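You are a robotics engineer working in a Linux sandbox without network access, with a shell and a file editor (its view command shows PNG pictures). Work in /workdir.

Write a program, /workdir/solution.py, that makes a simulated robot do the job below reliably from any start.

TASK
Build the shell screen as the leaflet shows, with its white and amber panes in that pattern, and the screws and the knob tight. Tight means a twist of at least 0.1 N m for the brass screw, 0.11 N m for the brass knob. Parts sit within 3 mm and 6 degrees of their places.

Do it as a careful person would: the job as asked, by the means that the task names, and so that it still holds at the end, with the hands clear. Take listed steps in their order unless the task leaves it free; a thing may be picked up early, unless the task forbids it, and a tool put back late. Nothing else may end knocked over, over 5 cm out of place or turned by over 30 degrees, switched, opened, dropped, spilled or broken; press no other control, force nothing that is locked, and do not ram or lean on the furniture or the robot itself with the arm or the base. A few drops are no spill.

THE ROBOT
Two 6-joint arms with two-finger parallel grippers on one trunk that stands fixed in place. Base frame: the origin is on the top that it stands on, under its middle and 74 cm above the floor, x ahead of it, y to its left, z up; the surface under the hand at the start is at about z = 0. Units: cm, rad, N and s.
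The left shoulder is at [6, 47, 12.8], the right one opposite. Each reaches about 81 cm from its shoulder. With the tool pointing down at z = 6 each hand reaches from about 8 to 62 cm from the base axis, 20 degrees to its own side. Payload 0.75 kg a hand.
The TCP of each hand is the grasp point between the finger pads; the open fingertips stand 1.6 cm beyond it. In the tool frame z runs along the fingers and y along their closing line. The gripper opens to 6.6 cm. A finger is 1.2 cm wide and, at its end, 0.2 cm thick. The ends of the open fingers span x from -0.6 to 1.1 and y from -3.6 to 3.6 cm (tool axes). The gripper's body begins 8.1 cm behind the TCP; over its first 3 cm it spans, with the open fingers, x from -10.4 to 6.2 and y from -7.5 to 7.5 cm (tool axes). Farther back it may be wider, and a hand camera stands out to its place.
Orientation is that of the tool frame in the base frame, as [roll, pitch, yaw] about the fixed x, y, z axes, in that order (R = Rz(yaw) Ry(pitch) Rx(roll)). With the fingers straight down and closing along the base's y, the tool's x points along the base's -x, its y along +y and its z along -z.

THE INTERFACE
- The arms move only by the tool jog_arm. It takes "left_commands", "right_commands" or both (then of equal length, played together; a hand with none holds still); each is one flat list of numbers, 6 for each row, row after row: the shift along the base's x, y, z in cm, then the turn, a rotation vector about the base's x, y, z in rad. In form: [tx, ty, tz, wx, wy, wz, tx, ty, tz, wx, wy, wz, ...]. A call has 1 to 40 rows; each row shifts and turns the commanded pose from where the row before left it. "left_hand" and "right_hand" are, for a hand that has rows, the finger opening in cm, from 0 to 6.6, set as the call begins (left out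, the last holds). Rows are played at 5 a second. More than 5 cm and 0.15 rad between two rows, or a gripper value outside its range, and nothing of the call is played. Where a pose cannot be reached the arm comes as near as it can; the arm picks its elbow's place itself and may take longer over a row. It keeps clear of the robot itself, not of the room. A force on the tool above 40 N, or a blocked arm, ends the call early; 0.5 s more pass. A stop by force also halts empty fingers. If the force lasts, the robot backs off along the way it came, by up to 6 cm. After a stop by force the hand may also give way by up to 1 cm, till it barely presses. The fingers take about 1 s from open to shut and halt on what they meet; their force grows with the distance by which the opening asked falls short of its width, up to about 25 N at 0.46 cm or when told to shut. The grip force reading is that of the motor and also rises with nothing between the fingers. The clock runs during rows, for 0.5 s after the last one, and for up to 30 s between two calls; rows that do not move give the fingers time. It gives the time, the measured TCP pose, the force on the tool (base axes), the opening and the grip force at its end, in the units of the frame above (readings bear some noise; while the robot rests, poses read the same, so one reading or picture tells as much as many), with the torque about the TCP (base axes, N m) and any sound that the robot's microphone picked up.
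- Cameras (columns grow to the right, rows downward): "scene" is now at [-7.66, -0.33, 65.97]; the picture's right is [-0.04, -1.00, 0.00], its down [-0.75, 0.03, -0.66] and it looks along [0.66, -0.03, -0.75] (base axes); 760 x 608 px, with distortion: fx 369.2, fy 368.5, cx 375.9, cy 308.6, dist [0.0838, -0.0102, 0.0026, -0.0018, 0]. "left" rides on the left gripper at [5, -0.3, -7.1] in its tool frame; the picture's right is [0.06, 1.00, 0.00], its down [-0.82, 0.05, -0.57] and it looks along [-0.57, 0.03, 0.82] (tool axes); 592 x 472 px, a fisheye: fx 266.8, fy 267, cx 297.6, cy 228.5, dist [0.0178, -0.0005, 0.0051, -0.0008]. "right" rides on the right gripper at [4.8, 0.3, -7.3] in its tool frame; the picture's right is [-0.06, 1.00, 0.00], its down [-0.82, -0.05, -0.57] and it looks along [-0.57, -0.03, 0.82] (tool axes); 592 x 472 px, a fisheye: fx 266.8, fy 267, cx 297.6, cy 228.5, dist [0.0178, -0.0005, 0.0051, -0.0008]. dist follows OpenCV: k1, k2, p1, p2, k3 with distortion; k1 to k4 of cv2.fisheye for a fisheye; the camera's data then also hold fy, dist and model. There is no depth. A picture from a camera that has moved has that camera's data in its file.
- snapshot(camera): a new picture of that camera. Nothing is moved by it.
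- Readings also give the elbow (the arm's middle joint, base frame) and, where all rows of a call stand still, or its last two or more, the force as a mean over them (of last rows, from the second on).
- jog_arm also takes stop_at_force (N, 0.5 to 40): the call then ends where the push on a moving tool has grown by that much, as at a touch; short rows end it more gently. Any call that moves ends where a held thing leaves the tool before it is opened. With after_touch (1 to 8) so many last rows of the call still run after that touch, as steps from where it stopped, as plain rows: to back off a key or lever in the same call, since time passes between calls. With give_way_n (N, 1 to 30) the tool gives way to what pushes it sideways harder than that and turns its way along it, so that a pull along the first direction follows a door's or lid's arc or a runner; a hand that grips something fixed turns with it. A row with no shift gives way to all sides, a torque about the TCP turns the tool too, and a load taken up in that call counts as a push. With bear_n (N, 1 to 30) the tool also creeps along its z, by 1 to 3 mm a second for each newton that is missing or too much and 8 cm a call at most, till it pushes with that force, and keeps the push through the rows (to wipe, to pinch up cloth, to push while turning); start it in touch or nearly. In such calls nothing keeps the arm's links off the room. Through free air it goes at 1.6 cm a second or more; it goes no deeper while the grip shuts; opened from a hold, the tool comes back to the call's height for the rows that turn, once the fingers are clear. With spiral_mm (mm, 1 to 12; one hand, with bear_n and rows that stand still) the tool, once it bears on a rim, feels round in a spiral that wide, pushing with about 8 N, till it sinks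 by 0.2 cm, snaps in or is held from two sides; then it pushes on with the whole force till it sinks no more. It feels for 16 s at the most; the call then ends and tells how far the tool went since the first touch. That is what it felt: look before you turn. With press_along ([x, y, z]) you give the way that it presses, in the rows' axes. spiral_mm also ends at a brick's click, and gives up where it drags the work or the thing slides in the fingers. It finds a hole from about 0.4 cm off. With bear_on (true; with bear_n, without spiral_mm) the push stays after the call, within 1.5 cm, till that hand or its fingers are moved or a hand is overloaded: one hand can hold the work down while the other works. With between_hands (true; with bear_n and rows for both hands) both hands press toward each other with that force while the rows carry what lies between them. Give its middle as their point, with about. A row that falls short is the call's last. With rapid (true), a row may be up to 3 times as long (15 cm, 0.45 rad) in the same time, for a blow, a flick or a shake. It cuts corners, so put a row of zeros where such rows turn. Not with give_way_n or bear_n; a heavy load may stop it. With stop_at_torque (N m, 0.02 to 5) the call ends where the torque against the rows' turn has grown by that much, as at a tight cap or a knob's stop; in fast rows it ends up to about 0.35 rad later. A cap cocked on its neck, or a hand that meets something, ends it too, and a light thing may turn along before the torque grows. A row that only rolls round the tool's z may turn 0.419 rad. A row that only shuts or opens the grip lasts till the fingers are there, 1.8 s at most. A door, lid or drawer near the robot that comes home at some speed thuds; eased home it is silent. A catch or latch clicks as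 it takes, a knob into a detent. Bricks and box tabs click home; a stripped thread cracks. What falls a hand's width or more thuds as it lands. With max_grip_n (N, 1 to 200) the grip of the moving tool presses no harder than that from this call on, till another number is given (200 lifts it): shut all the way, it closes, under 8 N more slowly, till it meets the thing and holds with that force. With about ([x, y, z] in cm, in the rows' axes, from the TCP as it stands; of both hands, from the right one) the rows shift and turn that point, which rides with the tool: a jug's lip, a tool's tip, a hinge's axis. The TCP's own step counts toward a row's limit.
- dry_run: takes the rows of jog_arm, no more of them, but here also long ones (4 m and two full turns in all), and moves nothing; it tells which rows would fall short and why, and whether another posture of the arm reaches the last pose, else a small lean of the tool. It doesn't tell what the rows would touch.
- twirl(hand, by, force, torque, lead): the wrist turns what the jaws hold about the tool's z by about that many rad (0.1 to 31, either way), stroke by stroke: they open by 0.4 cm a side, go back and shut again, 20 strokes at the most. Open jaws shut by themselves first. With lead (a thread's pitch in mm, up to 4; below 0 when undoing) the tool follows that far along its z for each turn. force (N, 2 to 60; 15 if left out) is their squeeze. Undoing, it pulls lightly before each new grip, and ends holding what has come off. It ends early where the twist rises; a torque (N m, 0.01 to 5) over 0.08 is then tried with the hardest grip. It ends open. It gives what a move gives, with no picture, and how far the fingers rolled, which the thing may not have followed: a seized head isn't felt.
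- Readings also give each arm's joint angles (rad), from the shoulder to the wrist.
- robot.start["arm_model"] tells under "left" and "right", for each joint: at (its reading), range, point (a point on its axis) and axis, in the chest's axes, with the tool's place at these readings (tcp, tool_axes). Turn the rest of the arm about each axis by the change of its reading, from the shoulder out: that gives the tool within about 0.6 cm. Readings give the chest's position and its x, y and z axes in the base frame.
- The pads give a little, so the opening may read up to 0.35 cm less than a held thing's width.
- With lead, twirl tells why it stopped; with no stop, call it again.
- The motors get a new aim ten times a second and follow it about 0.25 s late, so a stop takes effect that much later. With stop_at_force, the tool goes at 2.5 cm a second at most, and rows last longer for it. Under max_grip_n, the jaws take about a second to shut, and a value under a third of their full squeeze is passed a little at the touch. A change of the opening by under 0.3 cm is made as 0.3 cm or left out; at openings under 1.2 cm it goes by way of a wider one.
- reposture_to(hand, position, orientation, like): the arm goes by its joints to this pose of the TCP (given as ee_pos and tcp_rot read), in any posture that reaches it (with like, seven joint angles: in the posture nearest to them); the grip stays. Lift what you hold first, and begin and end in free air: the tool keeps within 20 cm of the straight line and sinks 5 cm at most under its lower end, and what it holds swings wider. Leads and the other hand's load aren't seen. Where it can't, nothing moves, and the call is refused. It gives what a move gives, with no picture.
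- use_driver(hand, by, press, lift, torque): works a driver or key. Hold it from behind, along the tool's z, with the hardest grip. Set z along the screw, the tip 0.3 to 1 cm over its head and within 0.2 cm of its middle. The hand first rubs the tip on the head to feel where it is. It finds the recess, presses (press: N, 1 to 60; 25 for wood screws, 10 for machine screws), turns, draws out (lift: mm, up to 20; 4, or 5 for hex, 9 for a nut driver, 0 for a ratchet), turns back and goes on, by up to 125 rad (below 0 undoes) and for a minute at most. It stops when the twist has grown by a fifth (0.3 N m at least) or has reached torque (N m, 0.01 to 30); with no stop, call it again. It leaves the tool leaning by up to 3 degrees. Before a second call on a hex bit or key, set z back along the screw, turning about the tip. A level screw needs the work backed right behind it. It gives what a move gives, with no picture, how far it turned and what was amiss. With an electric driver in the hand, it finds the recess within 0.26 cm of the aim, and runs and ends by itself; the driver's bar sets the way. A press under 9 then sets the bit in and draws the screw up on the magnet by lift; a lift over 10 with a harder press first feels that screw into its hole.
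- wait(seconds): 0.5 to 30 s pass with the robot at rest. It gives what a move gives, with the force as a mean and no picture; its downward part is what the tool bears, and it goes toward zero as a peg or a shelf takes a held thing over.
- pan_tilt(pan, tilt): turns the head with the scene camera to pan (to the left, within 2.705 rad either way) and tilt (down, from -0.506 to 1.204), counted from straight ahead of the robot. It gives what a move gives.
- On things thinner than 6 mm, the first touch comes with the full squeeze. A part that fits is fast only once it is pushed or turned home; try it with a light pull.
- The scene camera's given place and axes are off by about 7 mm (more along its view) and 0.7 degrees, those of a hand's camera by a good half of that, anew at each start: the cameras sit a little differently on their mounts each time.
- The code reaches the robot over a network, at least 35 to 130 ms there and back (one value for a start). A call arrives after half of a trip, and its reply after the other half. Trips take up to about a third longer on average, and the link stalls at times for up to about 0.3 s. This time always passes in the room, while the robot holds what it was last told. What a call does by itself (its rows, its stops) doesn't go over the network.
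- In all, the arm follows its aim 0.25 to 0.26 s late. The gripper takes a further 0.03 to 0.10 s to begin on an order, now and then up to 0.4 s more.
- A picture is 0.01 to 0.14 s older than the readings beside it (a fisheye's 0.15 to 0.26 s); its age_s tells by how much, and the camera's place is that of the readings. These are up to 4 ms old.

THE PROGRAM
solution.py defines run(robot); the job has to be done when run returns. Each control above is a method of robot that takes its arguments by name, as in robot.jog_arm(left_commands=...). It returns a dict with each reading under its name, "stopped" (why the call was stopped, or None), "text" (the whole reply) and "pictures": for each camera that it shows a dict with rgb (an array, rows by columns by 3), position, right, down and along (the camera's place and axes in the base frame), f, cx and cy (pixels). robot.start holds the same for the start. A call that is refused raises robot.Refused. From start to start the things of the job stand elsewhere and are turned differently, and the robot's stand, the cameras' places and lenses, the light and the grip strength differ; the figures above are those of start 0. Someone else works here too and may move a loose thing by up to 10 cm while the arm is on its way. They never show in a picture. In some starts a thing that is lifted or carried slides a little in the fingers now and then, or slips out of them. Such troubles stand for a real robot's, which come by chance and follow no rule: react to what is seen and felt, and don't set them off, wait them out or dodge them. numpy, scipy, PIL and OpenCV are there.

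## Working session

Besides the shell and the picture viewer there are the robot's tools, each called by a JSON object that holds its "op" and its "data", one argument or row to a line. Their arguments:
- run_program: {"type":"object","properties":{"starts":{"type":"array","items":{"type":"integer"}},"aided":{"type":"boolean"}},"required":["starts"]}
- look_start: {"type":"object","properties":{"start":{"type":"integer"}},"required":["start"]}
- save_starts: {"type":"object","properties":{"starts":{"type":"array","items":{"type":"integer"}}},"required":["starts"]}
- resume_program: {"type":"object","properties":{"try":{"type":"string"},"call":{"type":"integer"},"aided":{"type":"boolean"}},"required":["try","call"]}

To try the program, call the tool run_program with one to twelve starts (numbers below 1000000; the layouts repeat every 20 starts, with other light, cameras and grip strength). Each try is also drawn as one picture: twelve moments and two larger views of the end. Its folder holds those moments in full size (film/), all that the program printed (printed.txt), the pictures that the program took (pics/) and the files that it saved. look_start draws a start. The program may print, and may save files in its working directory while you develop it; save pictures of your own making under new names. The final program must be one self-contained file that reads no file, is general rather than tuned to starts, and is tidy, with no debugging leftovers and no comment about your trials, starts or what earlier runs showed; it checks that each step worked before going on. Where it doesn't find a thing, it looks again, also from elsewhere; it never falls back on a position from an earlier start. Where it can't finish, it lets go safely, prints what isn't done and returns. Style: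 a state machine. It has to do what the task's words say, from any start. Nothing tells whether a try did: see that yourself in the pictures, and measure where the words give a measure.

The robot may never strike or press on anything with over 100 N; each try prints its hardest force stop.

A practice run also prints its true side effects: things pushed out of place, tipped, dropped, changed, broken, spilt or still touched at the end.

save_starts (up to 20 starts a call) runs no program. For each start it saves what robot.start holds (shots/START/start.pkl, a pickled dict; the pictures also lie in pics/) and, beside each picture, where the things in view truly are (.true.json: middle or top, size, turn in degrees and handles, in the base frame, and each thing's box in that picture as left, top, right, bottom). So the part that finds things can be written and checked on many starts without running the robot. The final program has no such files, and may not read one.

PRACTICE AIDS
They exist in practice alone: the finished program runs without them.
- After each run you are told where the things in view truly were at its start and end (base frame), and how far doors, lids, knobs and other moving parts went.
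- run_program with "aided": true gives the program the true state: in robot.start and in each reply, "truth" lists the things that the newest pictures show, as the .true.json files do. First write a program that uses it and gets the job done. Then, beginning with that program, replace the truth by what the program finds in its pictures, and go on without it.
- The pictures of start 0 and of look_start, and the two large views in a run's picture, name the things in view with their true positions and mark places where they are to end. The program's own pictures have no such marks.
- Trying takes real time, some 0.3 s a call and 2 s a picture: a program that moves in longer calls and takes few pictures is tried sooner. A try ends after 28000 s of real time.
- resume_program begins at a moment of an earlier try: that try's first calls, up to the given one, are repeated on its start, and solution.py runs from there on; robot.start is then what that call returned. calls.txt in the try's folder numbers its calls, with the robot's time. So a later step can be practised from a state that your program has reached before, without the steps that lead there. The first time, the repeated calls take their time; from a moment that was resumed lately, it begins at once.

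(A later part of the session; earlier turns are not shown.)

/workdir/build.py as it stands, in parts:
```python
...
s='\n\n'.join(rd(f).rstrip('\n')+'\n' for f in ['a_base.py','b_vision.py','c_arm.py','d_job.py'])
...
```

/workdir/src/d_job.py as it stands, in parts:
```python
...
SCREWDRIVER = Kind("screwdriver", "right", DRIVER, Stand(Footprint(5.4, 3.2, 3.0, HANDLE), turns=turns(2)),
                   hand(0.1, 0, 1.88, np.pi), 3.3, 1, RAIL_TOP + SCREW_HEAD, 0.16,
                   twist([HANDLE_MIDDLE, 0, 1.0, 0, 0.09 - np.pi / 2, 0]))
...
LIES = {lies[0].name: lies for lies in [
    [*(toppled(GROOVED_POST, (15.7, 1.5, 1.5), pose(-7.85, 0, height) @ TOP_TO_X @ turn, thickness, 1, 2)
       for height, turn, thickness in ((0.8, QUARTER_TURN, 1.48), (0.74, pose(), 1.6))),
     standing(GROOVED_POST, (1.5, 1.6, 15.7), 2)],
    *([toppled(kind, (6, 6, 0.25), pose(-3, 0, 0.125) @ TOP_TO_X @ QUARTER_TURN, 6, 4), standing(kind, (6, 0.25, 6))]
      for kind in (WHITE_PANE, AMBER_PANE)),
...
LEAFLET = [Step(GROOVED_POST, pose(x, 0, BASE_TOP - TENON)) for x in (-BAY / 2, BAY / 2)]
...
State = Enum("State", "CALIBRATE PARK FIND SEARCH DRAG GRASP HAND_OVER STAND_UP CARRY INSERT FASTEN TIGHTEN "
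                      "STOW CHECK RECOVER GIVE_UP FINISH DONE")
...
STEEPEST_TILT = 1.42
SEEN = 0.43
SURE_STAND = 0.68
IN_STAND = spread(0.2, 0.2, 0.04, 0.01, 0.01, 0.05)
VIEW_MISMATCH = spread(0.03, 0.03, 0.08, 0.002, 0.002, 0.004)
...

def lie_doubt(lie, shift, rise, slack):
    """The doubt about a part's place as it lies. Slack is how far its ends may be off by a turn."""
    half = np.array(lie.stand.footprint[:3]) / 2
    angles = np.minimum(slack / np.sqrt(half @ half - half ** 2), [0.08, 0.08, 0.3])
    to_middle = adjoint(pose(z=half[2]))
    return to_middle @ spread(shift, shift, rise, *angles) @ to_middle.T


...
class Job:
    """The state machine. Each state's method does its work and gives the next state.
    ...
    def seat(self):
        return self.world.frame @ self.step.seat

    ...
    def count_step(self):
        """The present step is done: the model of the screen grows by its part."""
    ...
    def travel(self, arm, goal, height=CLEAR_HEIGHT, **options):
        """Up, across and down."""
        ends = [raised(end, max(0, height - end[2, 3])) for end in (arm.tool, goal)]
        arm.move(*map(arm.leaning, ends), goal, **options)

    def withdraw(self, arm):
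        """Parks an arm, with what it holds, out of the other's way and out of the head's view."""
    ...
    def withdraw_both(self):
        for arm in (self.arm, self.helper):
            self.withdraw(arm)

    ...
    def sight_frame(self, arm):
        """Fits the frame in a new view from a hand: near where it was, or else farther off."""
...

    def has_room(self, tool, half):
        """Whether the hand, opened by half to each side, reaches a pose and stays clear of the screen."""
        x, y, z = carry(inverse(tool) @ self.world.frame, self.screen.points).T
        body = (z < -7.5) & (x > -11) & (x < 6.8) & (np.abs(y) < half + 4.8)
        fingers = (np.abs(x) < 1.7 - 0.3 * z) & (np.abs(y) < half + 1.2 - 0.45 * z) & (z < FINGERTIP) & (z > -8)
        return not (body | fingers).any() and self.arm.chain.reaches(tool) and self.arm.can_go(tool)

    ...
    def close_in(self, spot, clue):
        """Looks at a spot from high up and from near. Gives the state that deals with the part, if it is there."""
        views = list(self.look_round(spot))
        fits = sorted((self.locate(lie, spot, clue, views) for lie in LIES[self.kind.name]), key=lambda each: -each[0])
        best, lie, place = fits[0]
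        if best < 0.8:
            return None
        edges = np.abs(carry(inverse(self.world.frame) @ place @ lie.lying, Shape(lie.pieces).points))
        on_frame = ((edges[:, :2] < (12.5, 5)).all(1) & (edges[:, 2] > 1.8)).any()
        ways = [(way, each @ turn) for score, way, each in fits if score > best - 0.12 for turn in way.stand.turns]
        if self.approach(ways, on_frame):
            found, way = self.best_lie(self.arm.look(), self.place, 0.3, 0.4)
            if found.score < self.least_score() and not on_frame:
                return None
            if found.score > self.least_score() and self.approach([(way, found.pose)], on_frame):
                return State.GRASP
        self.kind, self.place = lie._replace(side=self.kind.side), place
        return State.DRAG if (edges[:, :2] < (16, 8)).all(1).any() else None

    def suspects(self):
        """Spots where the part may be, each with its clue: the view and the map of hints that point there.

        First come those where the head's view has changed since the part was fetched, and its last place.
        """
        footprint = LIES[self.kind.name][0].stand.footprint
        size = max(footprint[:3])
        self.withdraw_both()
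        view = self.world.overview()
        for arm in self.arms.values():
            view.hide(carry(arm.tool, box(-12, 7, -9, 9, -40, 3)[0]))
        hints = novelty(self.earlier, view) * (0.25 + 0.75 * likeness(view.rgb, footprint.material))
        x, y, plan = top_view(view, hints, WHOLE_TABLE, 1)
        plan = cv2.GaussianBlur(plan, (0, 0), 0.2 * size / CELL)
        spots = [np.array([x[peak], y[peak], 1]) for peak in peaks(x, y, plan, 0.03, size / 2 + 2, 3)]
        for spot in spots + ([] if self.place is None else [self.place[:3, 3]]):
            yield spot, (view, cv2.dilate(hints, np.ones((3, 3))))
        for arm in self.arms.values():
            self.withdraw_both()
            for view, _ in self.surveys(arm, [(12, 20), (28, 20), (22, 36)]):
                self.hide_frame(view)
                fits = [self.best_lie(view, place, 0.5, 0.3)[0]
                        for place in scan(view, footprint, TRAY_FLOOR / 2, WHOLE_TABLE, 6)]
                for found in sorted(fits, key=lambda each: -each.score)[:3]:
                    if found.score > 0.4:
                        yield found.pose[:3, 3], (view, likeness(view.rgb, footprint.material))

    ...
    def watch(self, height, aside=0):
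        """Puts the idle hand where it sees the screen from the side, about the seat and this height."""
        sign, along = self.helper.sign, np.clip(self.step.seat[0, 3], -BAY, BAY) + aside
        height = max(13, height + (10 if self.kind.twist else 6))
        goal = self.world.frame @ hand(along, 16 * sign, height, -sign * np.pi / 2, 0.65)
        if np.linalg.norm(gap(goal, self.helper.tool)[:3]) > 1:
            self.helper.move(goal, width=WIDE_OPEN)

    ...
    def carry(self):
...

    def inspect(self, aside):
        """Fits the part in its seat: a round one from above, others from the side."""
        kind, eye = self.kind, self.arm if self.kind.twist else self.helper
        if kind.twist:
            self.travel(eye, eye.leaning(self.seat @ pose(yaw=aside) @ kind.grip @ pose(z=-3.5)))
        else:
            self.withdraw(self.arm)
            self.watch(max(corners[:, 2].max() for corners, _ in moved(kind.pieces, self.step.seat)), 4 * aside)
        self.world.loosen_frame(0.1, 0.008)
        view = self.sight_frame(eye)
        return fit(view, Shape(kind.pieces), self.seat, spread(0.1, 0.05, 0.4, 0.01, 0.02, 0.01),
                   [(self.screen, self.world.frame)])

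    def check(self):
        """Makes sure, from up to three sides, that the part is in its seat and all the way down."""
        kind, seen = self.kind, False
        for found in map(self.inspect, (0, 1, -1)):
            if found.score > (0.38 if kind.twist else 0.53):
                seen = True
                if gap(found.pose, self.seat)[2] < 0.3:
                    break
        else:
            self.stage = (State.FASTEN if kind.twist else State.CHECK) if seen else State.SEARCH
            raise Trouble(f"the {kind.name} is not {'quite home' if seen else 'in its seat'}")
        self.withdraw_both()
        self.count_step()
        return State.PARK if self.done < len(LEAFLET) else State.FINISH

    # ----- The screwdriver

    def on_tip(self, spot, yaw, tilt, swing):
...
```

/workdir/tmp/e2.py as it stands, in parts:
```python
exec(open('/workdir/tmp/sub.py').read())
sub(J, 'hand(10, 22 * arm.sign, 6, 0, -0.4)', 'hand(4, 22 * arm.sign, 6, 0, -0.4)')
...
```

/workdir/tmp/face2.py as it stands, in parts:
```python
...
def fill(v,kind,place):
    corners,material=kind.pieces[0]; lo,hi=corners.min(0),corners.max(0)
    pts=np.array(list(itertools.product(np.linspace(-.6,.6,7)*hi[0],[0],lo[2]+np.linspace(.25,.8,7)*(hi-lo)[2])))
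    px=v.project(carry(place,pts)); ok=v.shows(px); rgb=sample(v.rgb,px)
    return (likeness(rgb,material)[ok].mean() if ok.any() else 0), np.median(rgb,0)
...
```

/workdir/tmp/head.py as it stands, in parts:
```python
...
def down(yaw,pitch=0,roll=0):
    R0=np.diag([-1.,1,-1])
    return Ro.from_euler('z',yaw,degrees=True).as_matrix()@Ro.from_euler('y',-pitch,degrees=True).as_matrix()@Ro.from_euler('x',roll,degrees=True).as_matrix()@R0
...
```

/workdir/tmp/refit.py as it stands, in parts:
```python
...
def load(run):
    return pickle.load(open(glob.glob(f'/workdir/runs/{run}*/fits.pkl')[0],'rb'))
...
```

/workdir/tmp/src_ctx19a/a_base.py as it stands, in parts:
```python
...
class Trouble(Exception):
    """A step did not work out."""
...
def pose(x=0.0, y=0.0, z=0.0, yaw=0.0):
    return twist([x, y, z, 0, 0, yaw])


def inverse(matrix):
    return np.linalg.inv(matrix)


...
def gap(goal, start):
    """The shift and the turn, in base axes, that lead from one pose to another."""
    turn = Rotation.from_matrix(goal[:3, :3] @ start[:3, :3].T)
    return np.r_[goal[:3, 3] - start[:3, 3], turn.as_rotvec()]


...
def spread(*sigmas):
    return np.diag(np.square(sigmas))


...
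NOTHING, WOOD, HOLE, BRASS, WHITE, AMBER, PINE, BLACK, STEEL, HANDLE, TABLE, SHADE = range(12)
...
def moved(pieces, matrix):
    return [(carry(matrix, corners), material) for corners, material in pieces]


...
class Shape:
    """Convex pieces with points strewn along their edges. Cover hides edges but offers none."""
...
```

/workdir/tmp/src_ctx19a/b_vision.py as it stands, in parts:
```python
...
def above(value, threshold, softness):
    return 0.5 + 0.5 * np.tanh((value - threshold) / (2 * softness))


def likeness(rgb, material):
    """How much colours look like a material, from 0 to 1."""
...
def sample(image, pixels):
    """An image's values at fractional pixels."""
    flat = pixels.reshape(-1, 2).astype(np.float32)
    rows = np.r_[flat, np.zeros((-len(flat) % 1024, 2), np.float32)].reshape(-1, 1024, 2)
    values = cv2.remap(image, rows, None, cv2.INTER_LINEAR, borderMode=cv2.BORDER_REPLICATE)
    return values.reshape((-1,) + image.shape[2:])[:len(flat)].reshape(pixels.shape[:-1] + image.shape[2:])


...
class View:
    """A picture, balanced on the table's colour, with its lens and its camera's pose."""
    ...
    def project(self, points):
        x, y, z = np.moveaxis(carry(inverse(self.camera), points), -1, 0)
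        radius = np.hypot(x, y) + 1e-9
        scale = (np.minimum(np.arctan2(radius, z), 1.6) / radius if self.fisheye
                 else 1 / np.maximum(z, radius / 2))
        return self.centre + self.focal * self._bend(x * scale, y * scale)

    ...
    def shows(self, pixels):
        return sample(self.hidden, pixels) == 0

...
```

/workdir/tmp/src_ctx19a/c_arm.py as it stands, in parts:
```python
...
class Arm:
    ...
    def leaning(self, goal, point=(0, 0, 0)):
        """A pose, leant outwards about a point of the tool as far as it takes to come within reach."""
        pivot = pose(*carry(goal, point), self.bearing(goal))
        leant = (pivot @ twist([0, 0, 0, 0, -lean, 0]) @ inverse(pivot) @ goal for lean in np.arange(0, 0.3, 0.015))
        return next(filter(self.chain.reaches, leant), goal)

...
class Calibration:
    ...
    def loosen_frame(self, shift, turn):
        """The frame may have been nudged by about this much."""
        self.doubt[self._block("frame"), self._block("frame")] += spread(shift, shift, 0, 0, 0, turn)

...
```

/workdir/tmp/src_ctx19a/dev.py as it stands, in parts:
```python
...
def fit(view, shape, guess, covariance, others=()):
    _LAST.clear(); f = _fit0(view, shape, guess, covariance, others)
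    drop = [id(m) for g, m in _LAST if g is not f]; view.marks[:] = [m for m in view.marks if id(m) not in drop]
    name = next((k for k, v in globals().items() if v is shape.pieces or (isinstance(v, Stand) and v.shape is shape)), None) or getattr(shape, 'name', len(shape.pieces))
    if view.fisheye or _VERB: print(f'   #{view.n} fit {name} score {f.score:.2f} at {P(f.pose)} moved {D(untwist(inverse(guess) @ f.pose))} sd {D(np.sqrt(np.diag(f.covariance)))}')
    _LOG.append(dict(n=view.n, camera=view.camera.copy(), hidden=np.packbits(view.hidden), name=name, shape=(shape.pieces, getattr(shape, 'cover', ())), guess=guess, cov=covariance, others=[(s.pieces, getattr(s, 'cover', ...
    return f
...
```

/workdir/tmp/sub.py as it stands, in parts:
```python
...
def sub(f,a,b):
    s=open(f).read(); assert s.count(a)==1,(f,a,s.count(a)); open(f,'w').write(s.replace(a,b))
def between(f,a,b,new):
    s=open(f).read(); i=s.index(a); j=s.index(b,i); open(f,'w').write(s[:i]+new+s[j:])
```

```bash
cd /workdir && cp -r src tmp/src_ctx20a && cat > tmp/e1.py <<'EOF'
exec(open('/workdir/tmp/sub.py').read())
sub(J,'''def lie_doubt(lie, shift, rise, slack):''','''def fill(view, piece, place):
    """How much of an upright piece's middle has its colour in a view, from 0 to 1."""
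    corners, material = piece
    (_, _, foot), (half, _, top) = corners.min(0), corners.max(0)
    points = itertools.product(np.linspace(-0.6, 0.6, 7) * half, [0], foot + np.linspace(0.25, 0.8, 7) * (top - foot))
    pixels = view.project(carry(place, list(points)))
    return likeness(sample(view.rgb, pixels), material) @ view.shows(pixels) / max(1, view.shows(pixels).sum())


def lie_doubt(lie, shift, rise, slack):''')
between(J,'''    def inspect(self, aside):''','''        self.withdraw_both()
        self.count_step()
        return State.PARK if self.done < len(LEAFLET)''','''    def inspect(self, aside):
        """Tells whether the part is in its seat, and how far above it.

        A round part is seen from above. Others are seen from the side, where their colour counts as well.
        """
        kind, eye = self.kind, self.arm if self.kind.twist else self.helper
        if kind.twist:
            self.travel(eye, eye.leaning(self.seat @ pose(yaw=aside) @ kind.grip @ pose(z=-3.5)))
        else:
            self.withdraw(self.arm)
            self.watch(max(corners[:, 2].max() for corners, _ in moved(kind.pieces, self.step.seat)), 4 * aside)
        self.world.loosen_frame(0.1, 0.008)
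        view, body = self.sight_frame(eye), kind.pieces[0]
        place, _, score = fit(view, Shape(kind.pieces), self.seat, spread(0.1, 0.05, 0.4, 0.01, 0.02, 0.01),
                              [(self.screen, self.world.frame)])
        if not kind.twist:
            score = (score + fill(view, body, self.seat)) / 2
        return score > SEATED[body[1]], gap(place, self.seat)[2]

    def check(self):
        """Makes sure, from up to three sides, that the part is in its seat and all the way down."""
        kind, seen = self.kind, False
        for there, height in map(self.inspect, (0, 1, -1)):
            seen |= there
            if there and height < 0.3:
                break
        else:
            self.stage = (State.FASTEN if kind.twist else State.CHECK) if seen else State.SEARCH
            raise Trouble(f"the {kind.name} is not {'quite home' if seen else 'in its seat'}")
''')
sub(J,'''SEEN = 0.43
''','''SEEN = 0.43
SEATED = {WOOD: 0.74, WHITE: 0.62, AMBER: 0.62, BRASS: 0.38}
''')
sub(J,'''    def has_room(self, tool, half):''','''    def is_built_in(self, lie, place):
        """Whether a part that was found is one of those that the screen already has."""
        middle = lie.pieces[0][0].mean(0)
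        found = carry(inverse(self.world.frame) @ place @ lie.lying, middle)
        return any(np.linalg.norm(carry(step.seat, middle) - found) < 1.5
                   for step in LEAFLET[:self.done] if step.kind.name == lie.name)

    def has_room(self, tool, half):''')
sub(J,'''        if best < 0.8:
            return None''','''        if best < 0.8 or self.is_built_in(lie, place):
            return None''')
EOF
python3 tmp/e1.py && cat src/dev.py && cat build.py
```

```text
# ============================ DEV ONLY ============================
import pickle as _pk, time as _time, traceback as _tb, base64 as _b64, zlib as _zl
np.set_printoptions(precision=2, suppress=True, linewidth=200)
_LAST = []; _LOG = []; _TRUTH = {}; _N = [0]; _FITS = []; _T0 = _time.time()
def P(m):
    e = Rotation.from_matrix(m[:3, :3]).as_euler('xyz', degrees=True)
    return f"({m[0,3]:.2f},{m[1,3]:.2f},{m[2,3]:.2f}|{e[0]:.1f},{e[1]:.1f},{e[2]:.1f})"
def H(m): return P(m @ DOWNWARD)
def D(d): return f"[{d[0]:.2f} {d[1]:.2f} {d[2]:.2f}|{np.degrees(d[3]):.1f} {np.degrees(d[4]):.1f} {np.degrees(d[5]):.1f}]"
class _Spy:
    def __init__(s, robot): s._r = robot; s.start = robot.start; s.Refused = robot.Refused; s.last = robot.start
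    def __getattr__(s, name):
        f = getattr(s._r, name)
        def call(**kw):
            r = f(**kw); _N[0] += 1
            if name != 'snapshot' and name != 'dry_run':
                s.last = r
                extra = [l for l in r['text'].split('\n') if not l.startswith(('left', 'right', 'time_s', 'chest', 'head pan'))]
                extra = [l for l in extra if not l.startswith('stops so far') and l != r['stopped']]
                if extra or r['stopped']: print('   #%d' % _N[0], name, 'STOP' if r['stopped'] else '', (r['stopped'] or '')[:110], ' / '.join(extra)[:300])
            if name == 'dry_run': print('   #%d dry' % _N[0], r['text'][:90].replace('\n', ' / '))
            if r.get('truth'): _TRUTH['t'] = r['truth']
            return r
        return call
_fit0, _align0, _view0, _follow0 = fit, align_edges, View.__init__, Arm.follow
_Rec = namedtuple('_Rec', 'n picture marks camera')
def _vinit(s, picture, camera):
    _view0(s, picture, camera); s.n = _N[0]; s.marks = []; _FITS.append(_Rec(s.n, dict(picture, rgb=cv2.imencode('.png', picture['rgb'])[1]), s.marks, camera))
View.__init__ = _vinit
def align_edges(view, edges, place, guess, covariance):
    f = _align0(view, edges, place, guess, covariance)
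    view.marks.append((None, view.project(carry(f.pose, edges.points)).astype(np.float32), f.score)); _LAST.append((f, view.marks[-1]))
    return f
def fit(view, shape, guess, covariance, others=()):
    _LAST.clear(); f = _fit0(view, shape, guess, covariance, others)
    drop = [id(m) for g, m in _LAST if g is not f]; view.marks[:] = [m for m in view.marks if id(m) not in drop]
    name = next((k for k, v in globals().items() if v is shape.pieces or (isinstance(v, Stand) and v.shape is shape)), None) or getattr(shape, 'name', len(shape.pieces))
    if view.fisheye or _VERB: print(f'   #{view.n} fit {name} score {f.score:.2f} at {P(f.pose)} moved {D(untwist(inverse(guess) @ f.pose))} sd {D(np.sqrt(np.diag(f.covariance)))}')
    _LOG.append(dict(n=view.n, camera=view.camera.copy(), hidden=np.packbits(view.hidden), name=name, shape=(shape.pieces, getattr(shape, 'cover', ())), guess=guess, cov=covariance, others=[(s.pieces, getattr(s, 'cover', ()), p) for s, p in others], pose=f.pose, score=f.score))
    return f
_shape0 = Shape.__init__
def _sinit(s, pieces, cover=()): _shape0(s, pieces, cover); s.cover = cover
Shape.__init__ = _sinit
_VERB = 0
def _follow(s, path, **kw):
    try: _follow0(s, path, **kw)
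    finally:
        r = s.robot.last
        print(f"   #{_N[0]} {s.side} -> {H(path[-1])} err {D(gap(s.tool, path[-1]))} F {r[s.side + '_ft_force']} w {s.width} {'T' if kw.get('touching') else ''}")
Arm.follow = _follow
def _tr(name):
    return [(t['centre'], t['yaw'], t['tilt']) for t in _TRUTH.get('t', []) if name in t['name']]
def _tz(arm):
    r = arm.robot.last
    return -Rotation.from_euler('xyz', r[arm.side + '_tcp_rot']).as_matrix()[:, 2] @ r[arm.side + '_torque']
def _after(cls, name, show):
    f = getattr(cls, name)
    def g(s, *a, **kw):
        n = _N[0]; r = f(s, *a, **kw); print(f'   #{_N[0]} {name}', show(s, a, kw, r, _N[0] - n)); return r
    setattr(cls, name, g)
def _foot(j):
    m = inverse(j.seat) @ j.arm.tool @ j.held
    return f"foot {m[0,3]:.2f} {m[1,3]:.2f} {j.foot() - j.kind.entry:.2f} rot {np.degrees(untwist(m)[3:])} held {j.held[:3, 3]} {_tr(j.kind.name.replace('screwdriver', 'screw')) if j.kind.twist else ''}"
_after(Job, 'sight_both', lambda j, a, kw, r, n: _foot(j))
_after(Job, 'aim', lambda j, a, kw, r, n: f'{np.array(a[0])} calls {n} ' + _foot(j))
_after(Job, "find_held", lambda j, a, kw, r, n: f"held {P(DOWNWARD @ j.held)} " + (str(_tr("driver")) if j.kind is SCREWDRIVER else ""))
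_after(Job, 'choose_berths', lambda j, a, kw, r, n: {k: P(v) for k, v in j.berths.items()})
_after(Job, 'drive', lambda j, a, kw, r, n: f'{r} ' + _foot(j))
_after(Arm, 'dip', lambda s, a, kw, r, n: f"{a[0]:.2f} {H(s.tool)} F {s.robot.last[s.side + '_ft_force']}")
_after(Arm, 'bear_down', lambda s, a, kw, r, n: f"{H(a[1][0])} .. {H(a[1][-1])} at {H(s.tool)} w {s.width} F {s.robot.last[s.side + '_ft_force']}")
_after(Arm, 'grip', lambda s, a, kw, r, n: f"{a} w {s.width} force {s.robot.last[s.side + '_grip_force']}")
_after(Arm, 'roll', lambda s, a, kw, r, n: f"{a[:2]} {kw} -> {r} at {s.joints[ROLL]:.2f} Tz {_tz(s):.3f} {H(s.tool)} w {s.width} {_tr('screw') + _tr('knob') if a[0] < 0 else ''}")
_ff0 = Arm.fit_fingers
def _ff(s, c):
    try: return _ff0(s, c)
    finally: print('   fingers', s.side, 'score %.2f' % _FITS[-1].marks[-1][2], D(untwist(inverse(s.given_mount) @ s.mount)))
Arm.fit_fingers = _ff
def _dump():
    pics = {}
    for v in _FITS:
        pics[v.n] = dict(v.picture, marks=v.marks, camera=v.camera)
    _pk.dump((pics, _LOG), open('fits.pkl', 'wb'))
    print('calls', _N[0], 'real', round(_time.time() - _T0))
#!/usr/bin/env python3
"""build.py [-u UNTIL] [-r RUN CALL] [-x extra.py] [-f]"""
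import argparse,pickle,base64,zlib,glob
p=argparse.ArgumentParser();p.add_argument('-u',type=int,default=99);p.add_argument('-r',nargs=2);p.add_argument('-x');p.add_argument('-f',action='store_true');a=p.parse_args()
rd=lambda f:open('/workdir/src/'+f).read()
s='\n\n'.join(rd(f).rstrip('\n')+'\n' for f in ['a_base.py','b_vision.py','c_arm.py','d_job.py'])
if not a.f:
    res=None
    if a.r:
        st=pickle.load(open(glob.glob(f'/workdir/runs/{a.r[0]}*/states.pkl')[0],'rb')); n,b,*e=st[int(a.r[1])]
        pics=pickle.load(open(glob.glob(f'/workdir/runs/{a.r[0]}*/fits.pkl')[0],'rb'))[0]
        k=e[0] if e else max([k for k,v in st.items() if v[0]=='find' and k<=int(a.r[1])] or [-9])+1
        pic=None
        if k in pics:
            q={x:y for x,y in pics[k].items() if x in ('model','f','fy','cx','cy','dist')}; q['dist']=[float(v) for v in q['dist']]; q['rgb']=pics[k]['rgb'].tobytes()
            pic=base64.b64encode(pickle.dumps((k,q))).decode()
        res=(int(a.r[1]),n,base64.b64encode(zlib.compress(b)).decode(),pic); print('resume at',n,'earlier',k,pic and q['model'])
    s+=rd('dev.py')+f'_UNTIL = {a.u}\n_RESUME = {res!r}\n'+rd('x2.py')+(rd(a.x) if a.x else '')
open('/workdir/solution.py','w').write(s); compile(s,'solution.py','exec')
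```

```bash
cd /workdir && cat > tmp/face4.py <<'EOF'
import pickle,numpy as np,cv2,types
exec('\n'.join(open('src/'+f).read() for f in ['a_base.py','b_vision.py','c_arm.py','d_job.py']))
def mk(c):
    v=View(dict(c['q'],rgb=cv2.imdecode(c['q']['rgb'],1)),c['camera']); v.hidden=np.unpackbits(c['hidden'])[:v.hidden.size].reshape(v.hidden.shape); return v
bad=0;n=0
for c in pickle.load(open('tmp/check_cases.pkl','rb')):
    v=mk(c); s=LEAFLET[c['k']]; body=s.kind.pieces[0]
    sc=(c['score']+fill(v,body,c['frame']@s.seat))/2; n+=1
    if not sc>SEATED[body[1]]: print(c['run'],c['n'],c['k'],round(sc,2))
print(n)
j=types.SimpleNamespace(world=types.SimpleNamespace(frame=pose(20,3,0,0.3)),done=9)
for lie in LIES['white pane']:
    for k in (2,3,4,9):
        print(lie.toppled,k,Job.is_built_in(j,lie,j.world.frame@LEAFLET[k].seat@inverse(lie.lying)))
j.done=17
print([Job.is_built_in(j,l,pose(10,-20)) for n in LIES for l in LIES[n] if n!='screwdriver'])
j.done=16
print(Job.is_built_in(j,SCREWDRIVER,pose(10,-20)))
EOF
python3 tmp/face4.py; awk 'length>120{print FILENAME": "FNR}' src/[abcd]_*.py; python3 tmp/unused.py; ./build.py
```

```text
051_start38 71 0 0.2
051_start38 73 0 0.15
051_start38 75 0 0.28
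213
True 2 True
True 3 False
True 4 True
True 9 False
False 2 True
False 3 False
False 4 True
False 9 False
[False, False, False, False, False, False, False, False, False, False, False, False, False, False, False]
False
names ['FOREARM', '_']
attrs ['cover']
defs ['drag', 'park', 'find', '__getattr__', 'stow', 'recover', 'give_up', 'stand_up', 'tighten', 'check', 'search', 'grasp', 'hand_over', 'calibrate', 'fasten', 'finish']
_after_resume {'job'}
```

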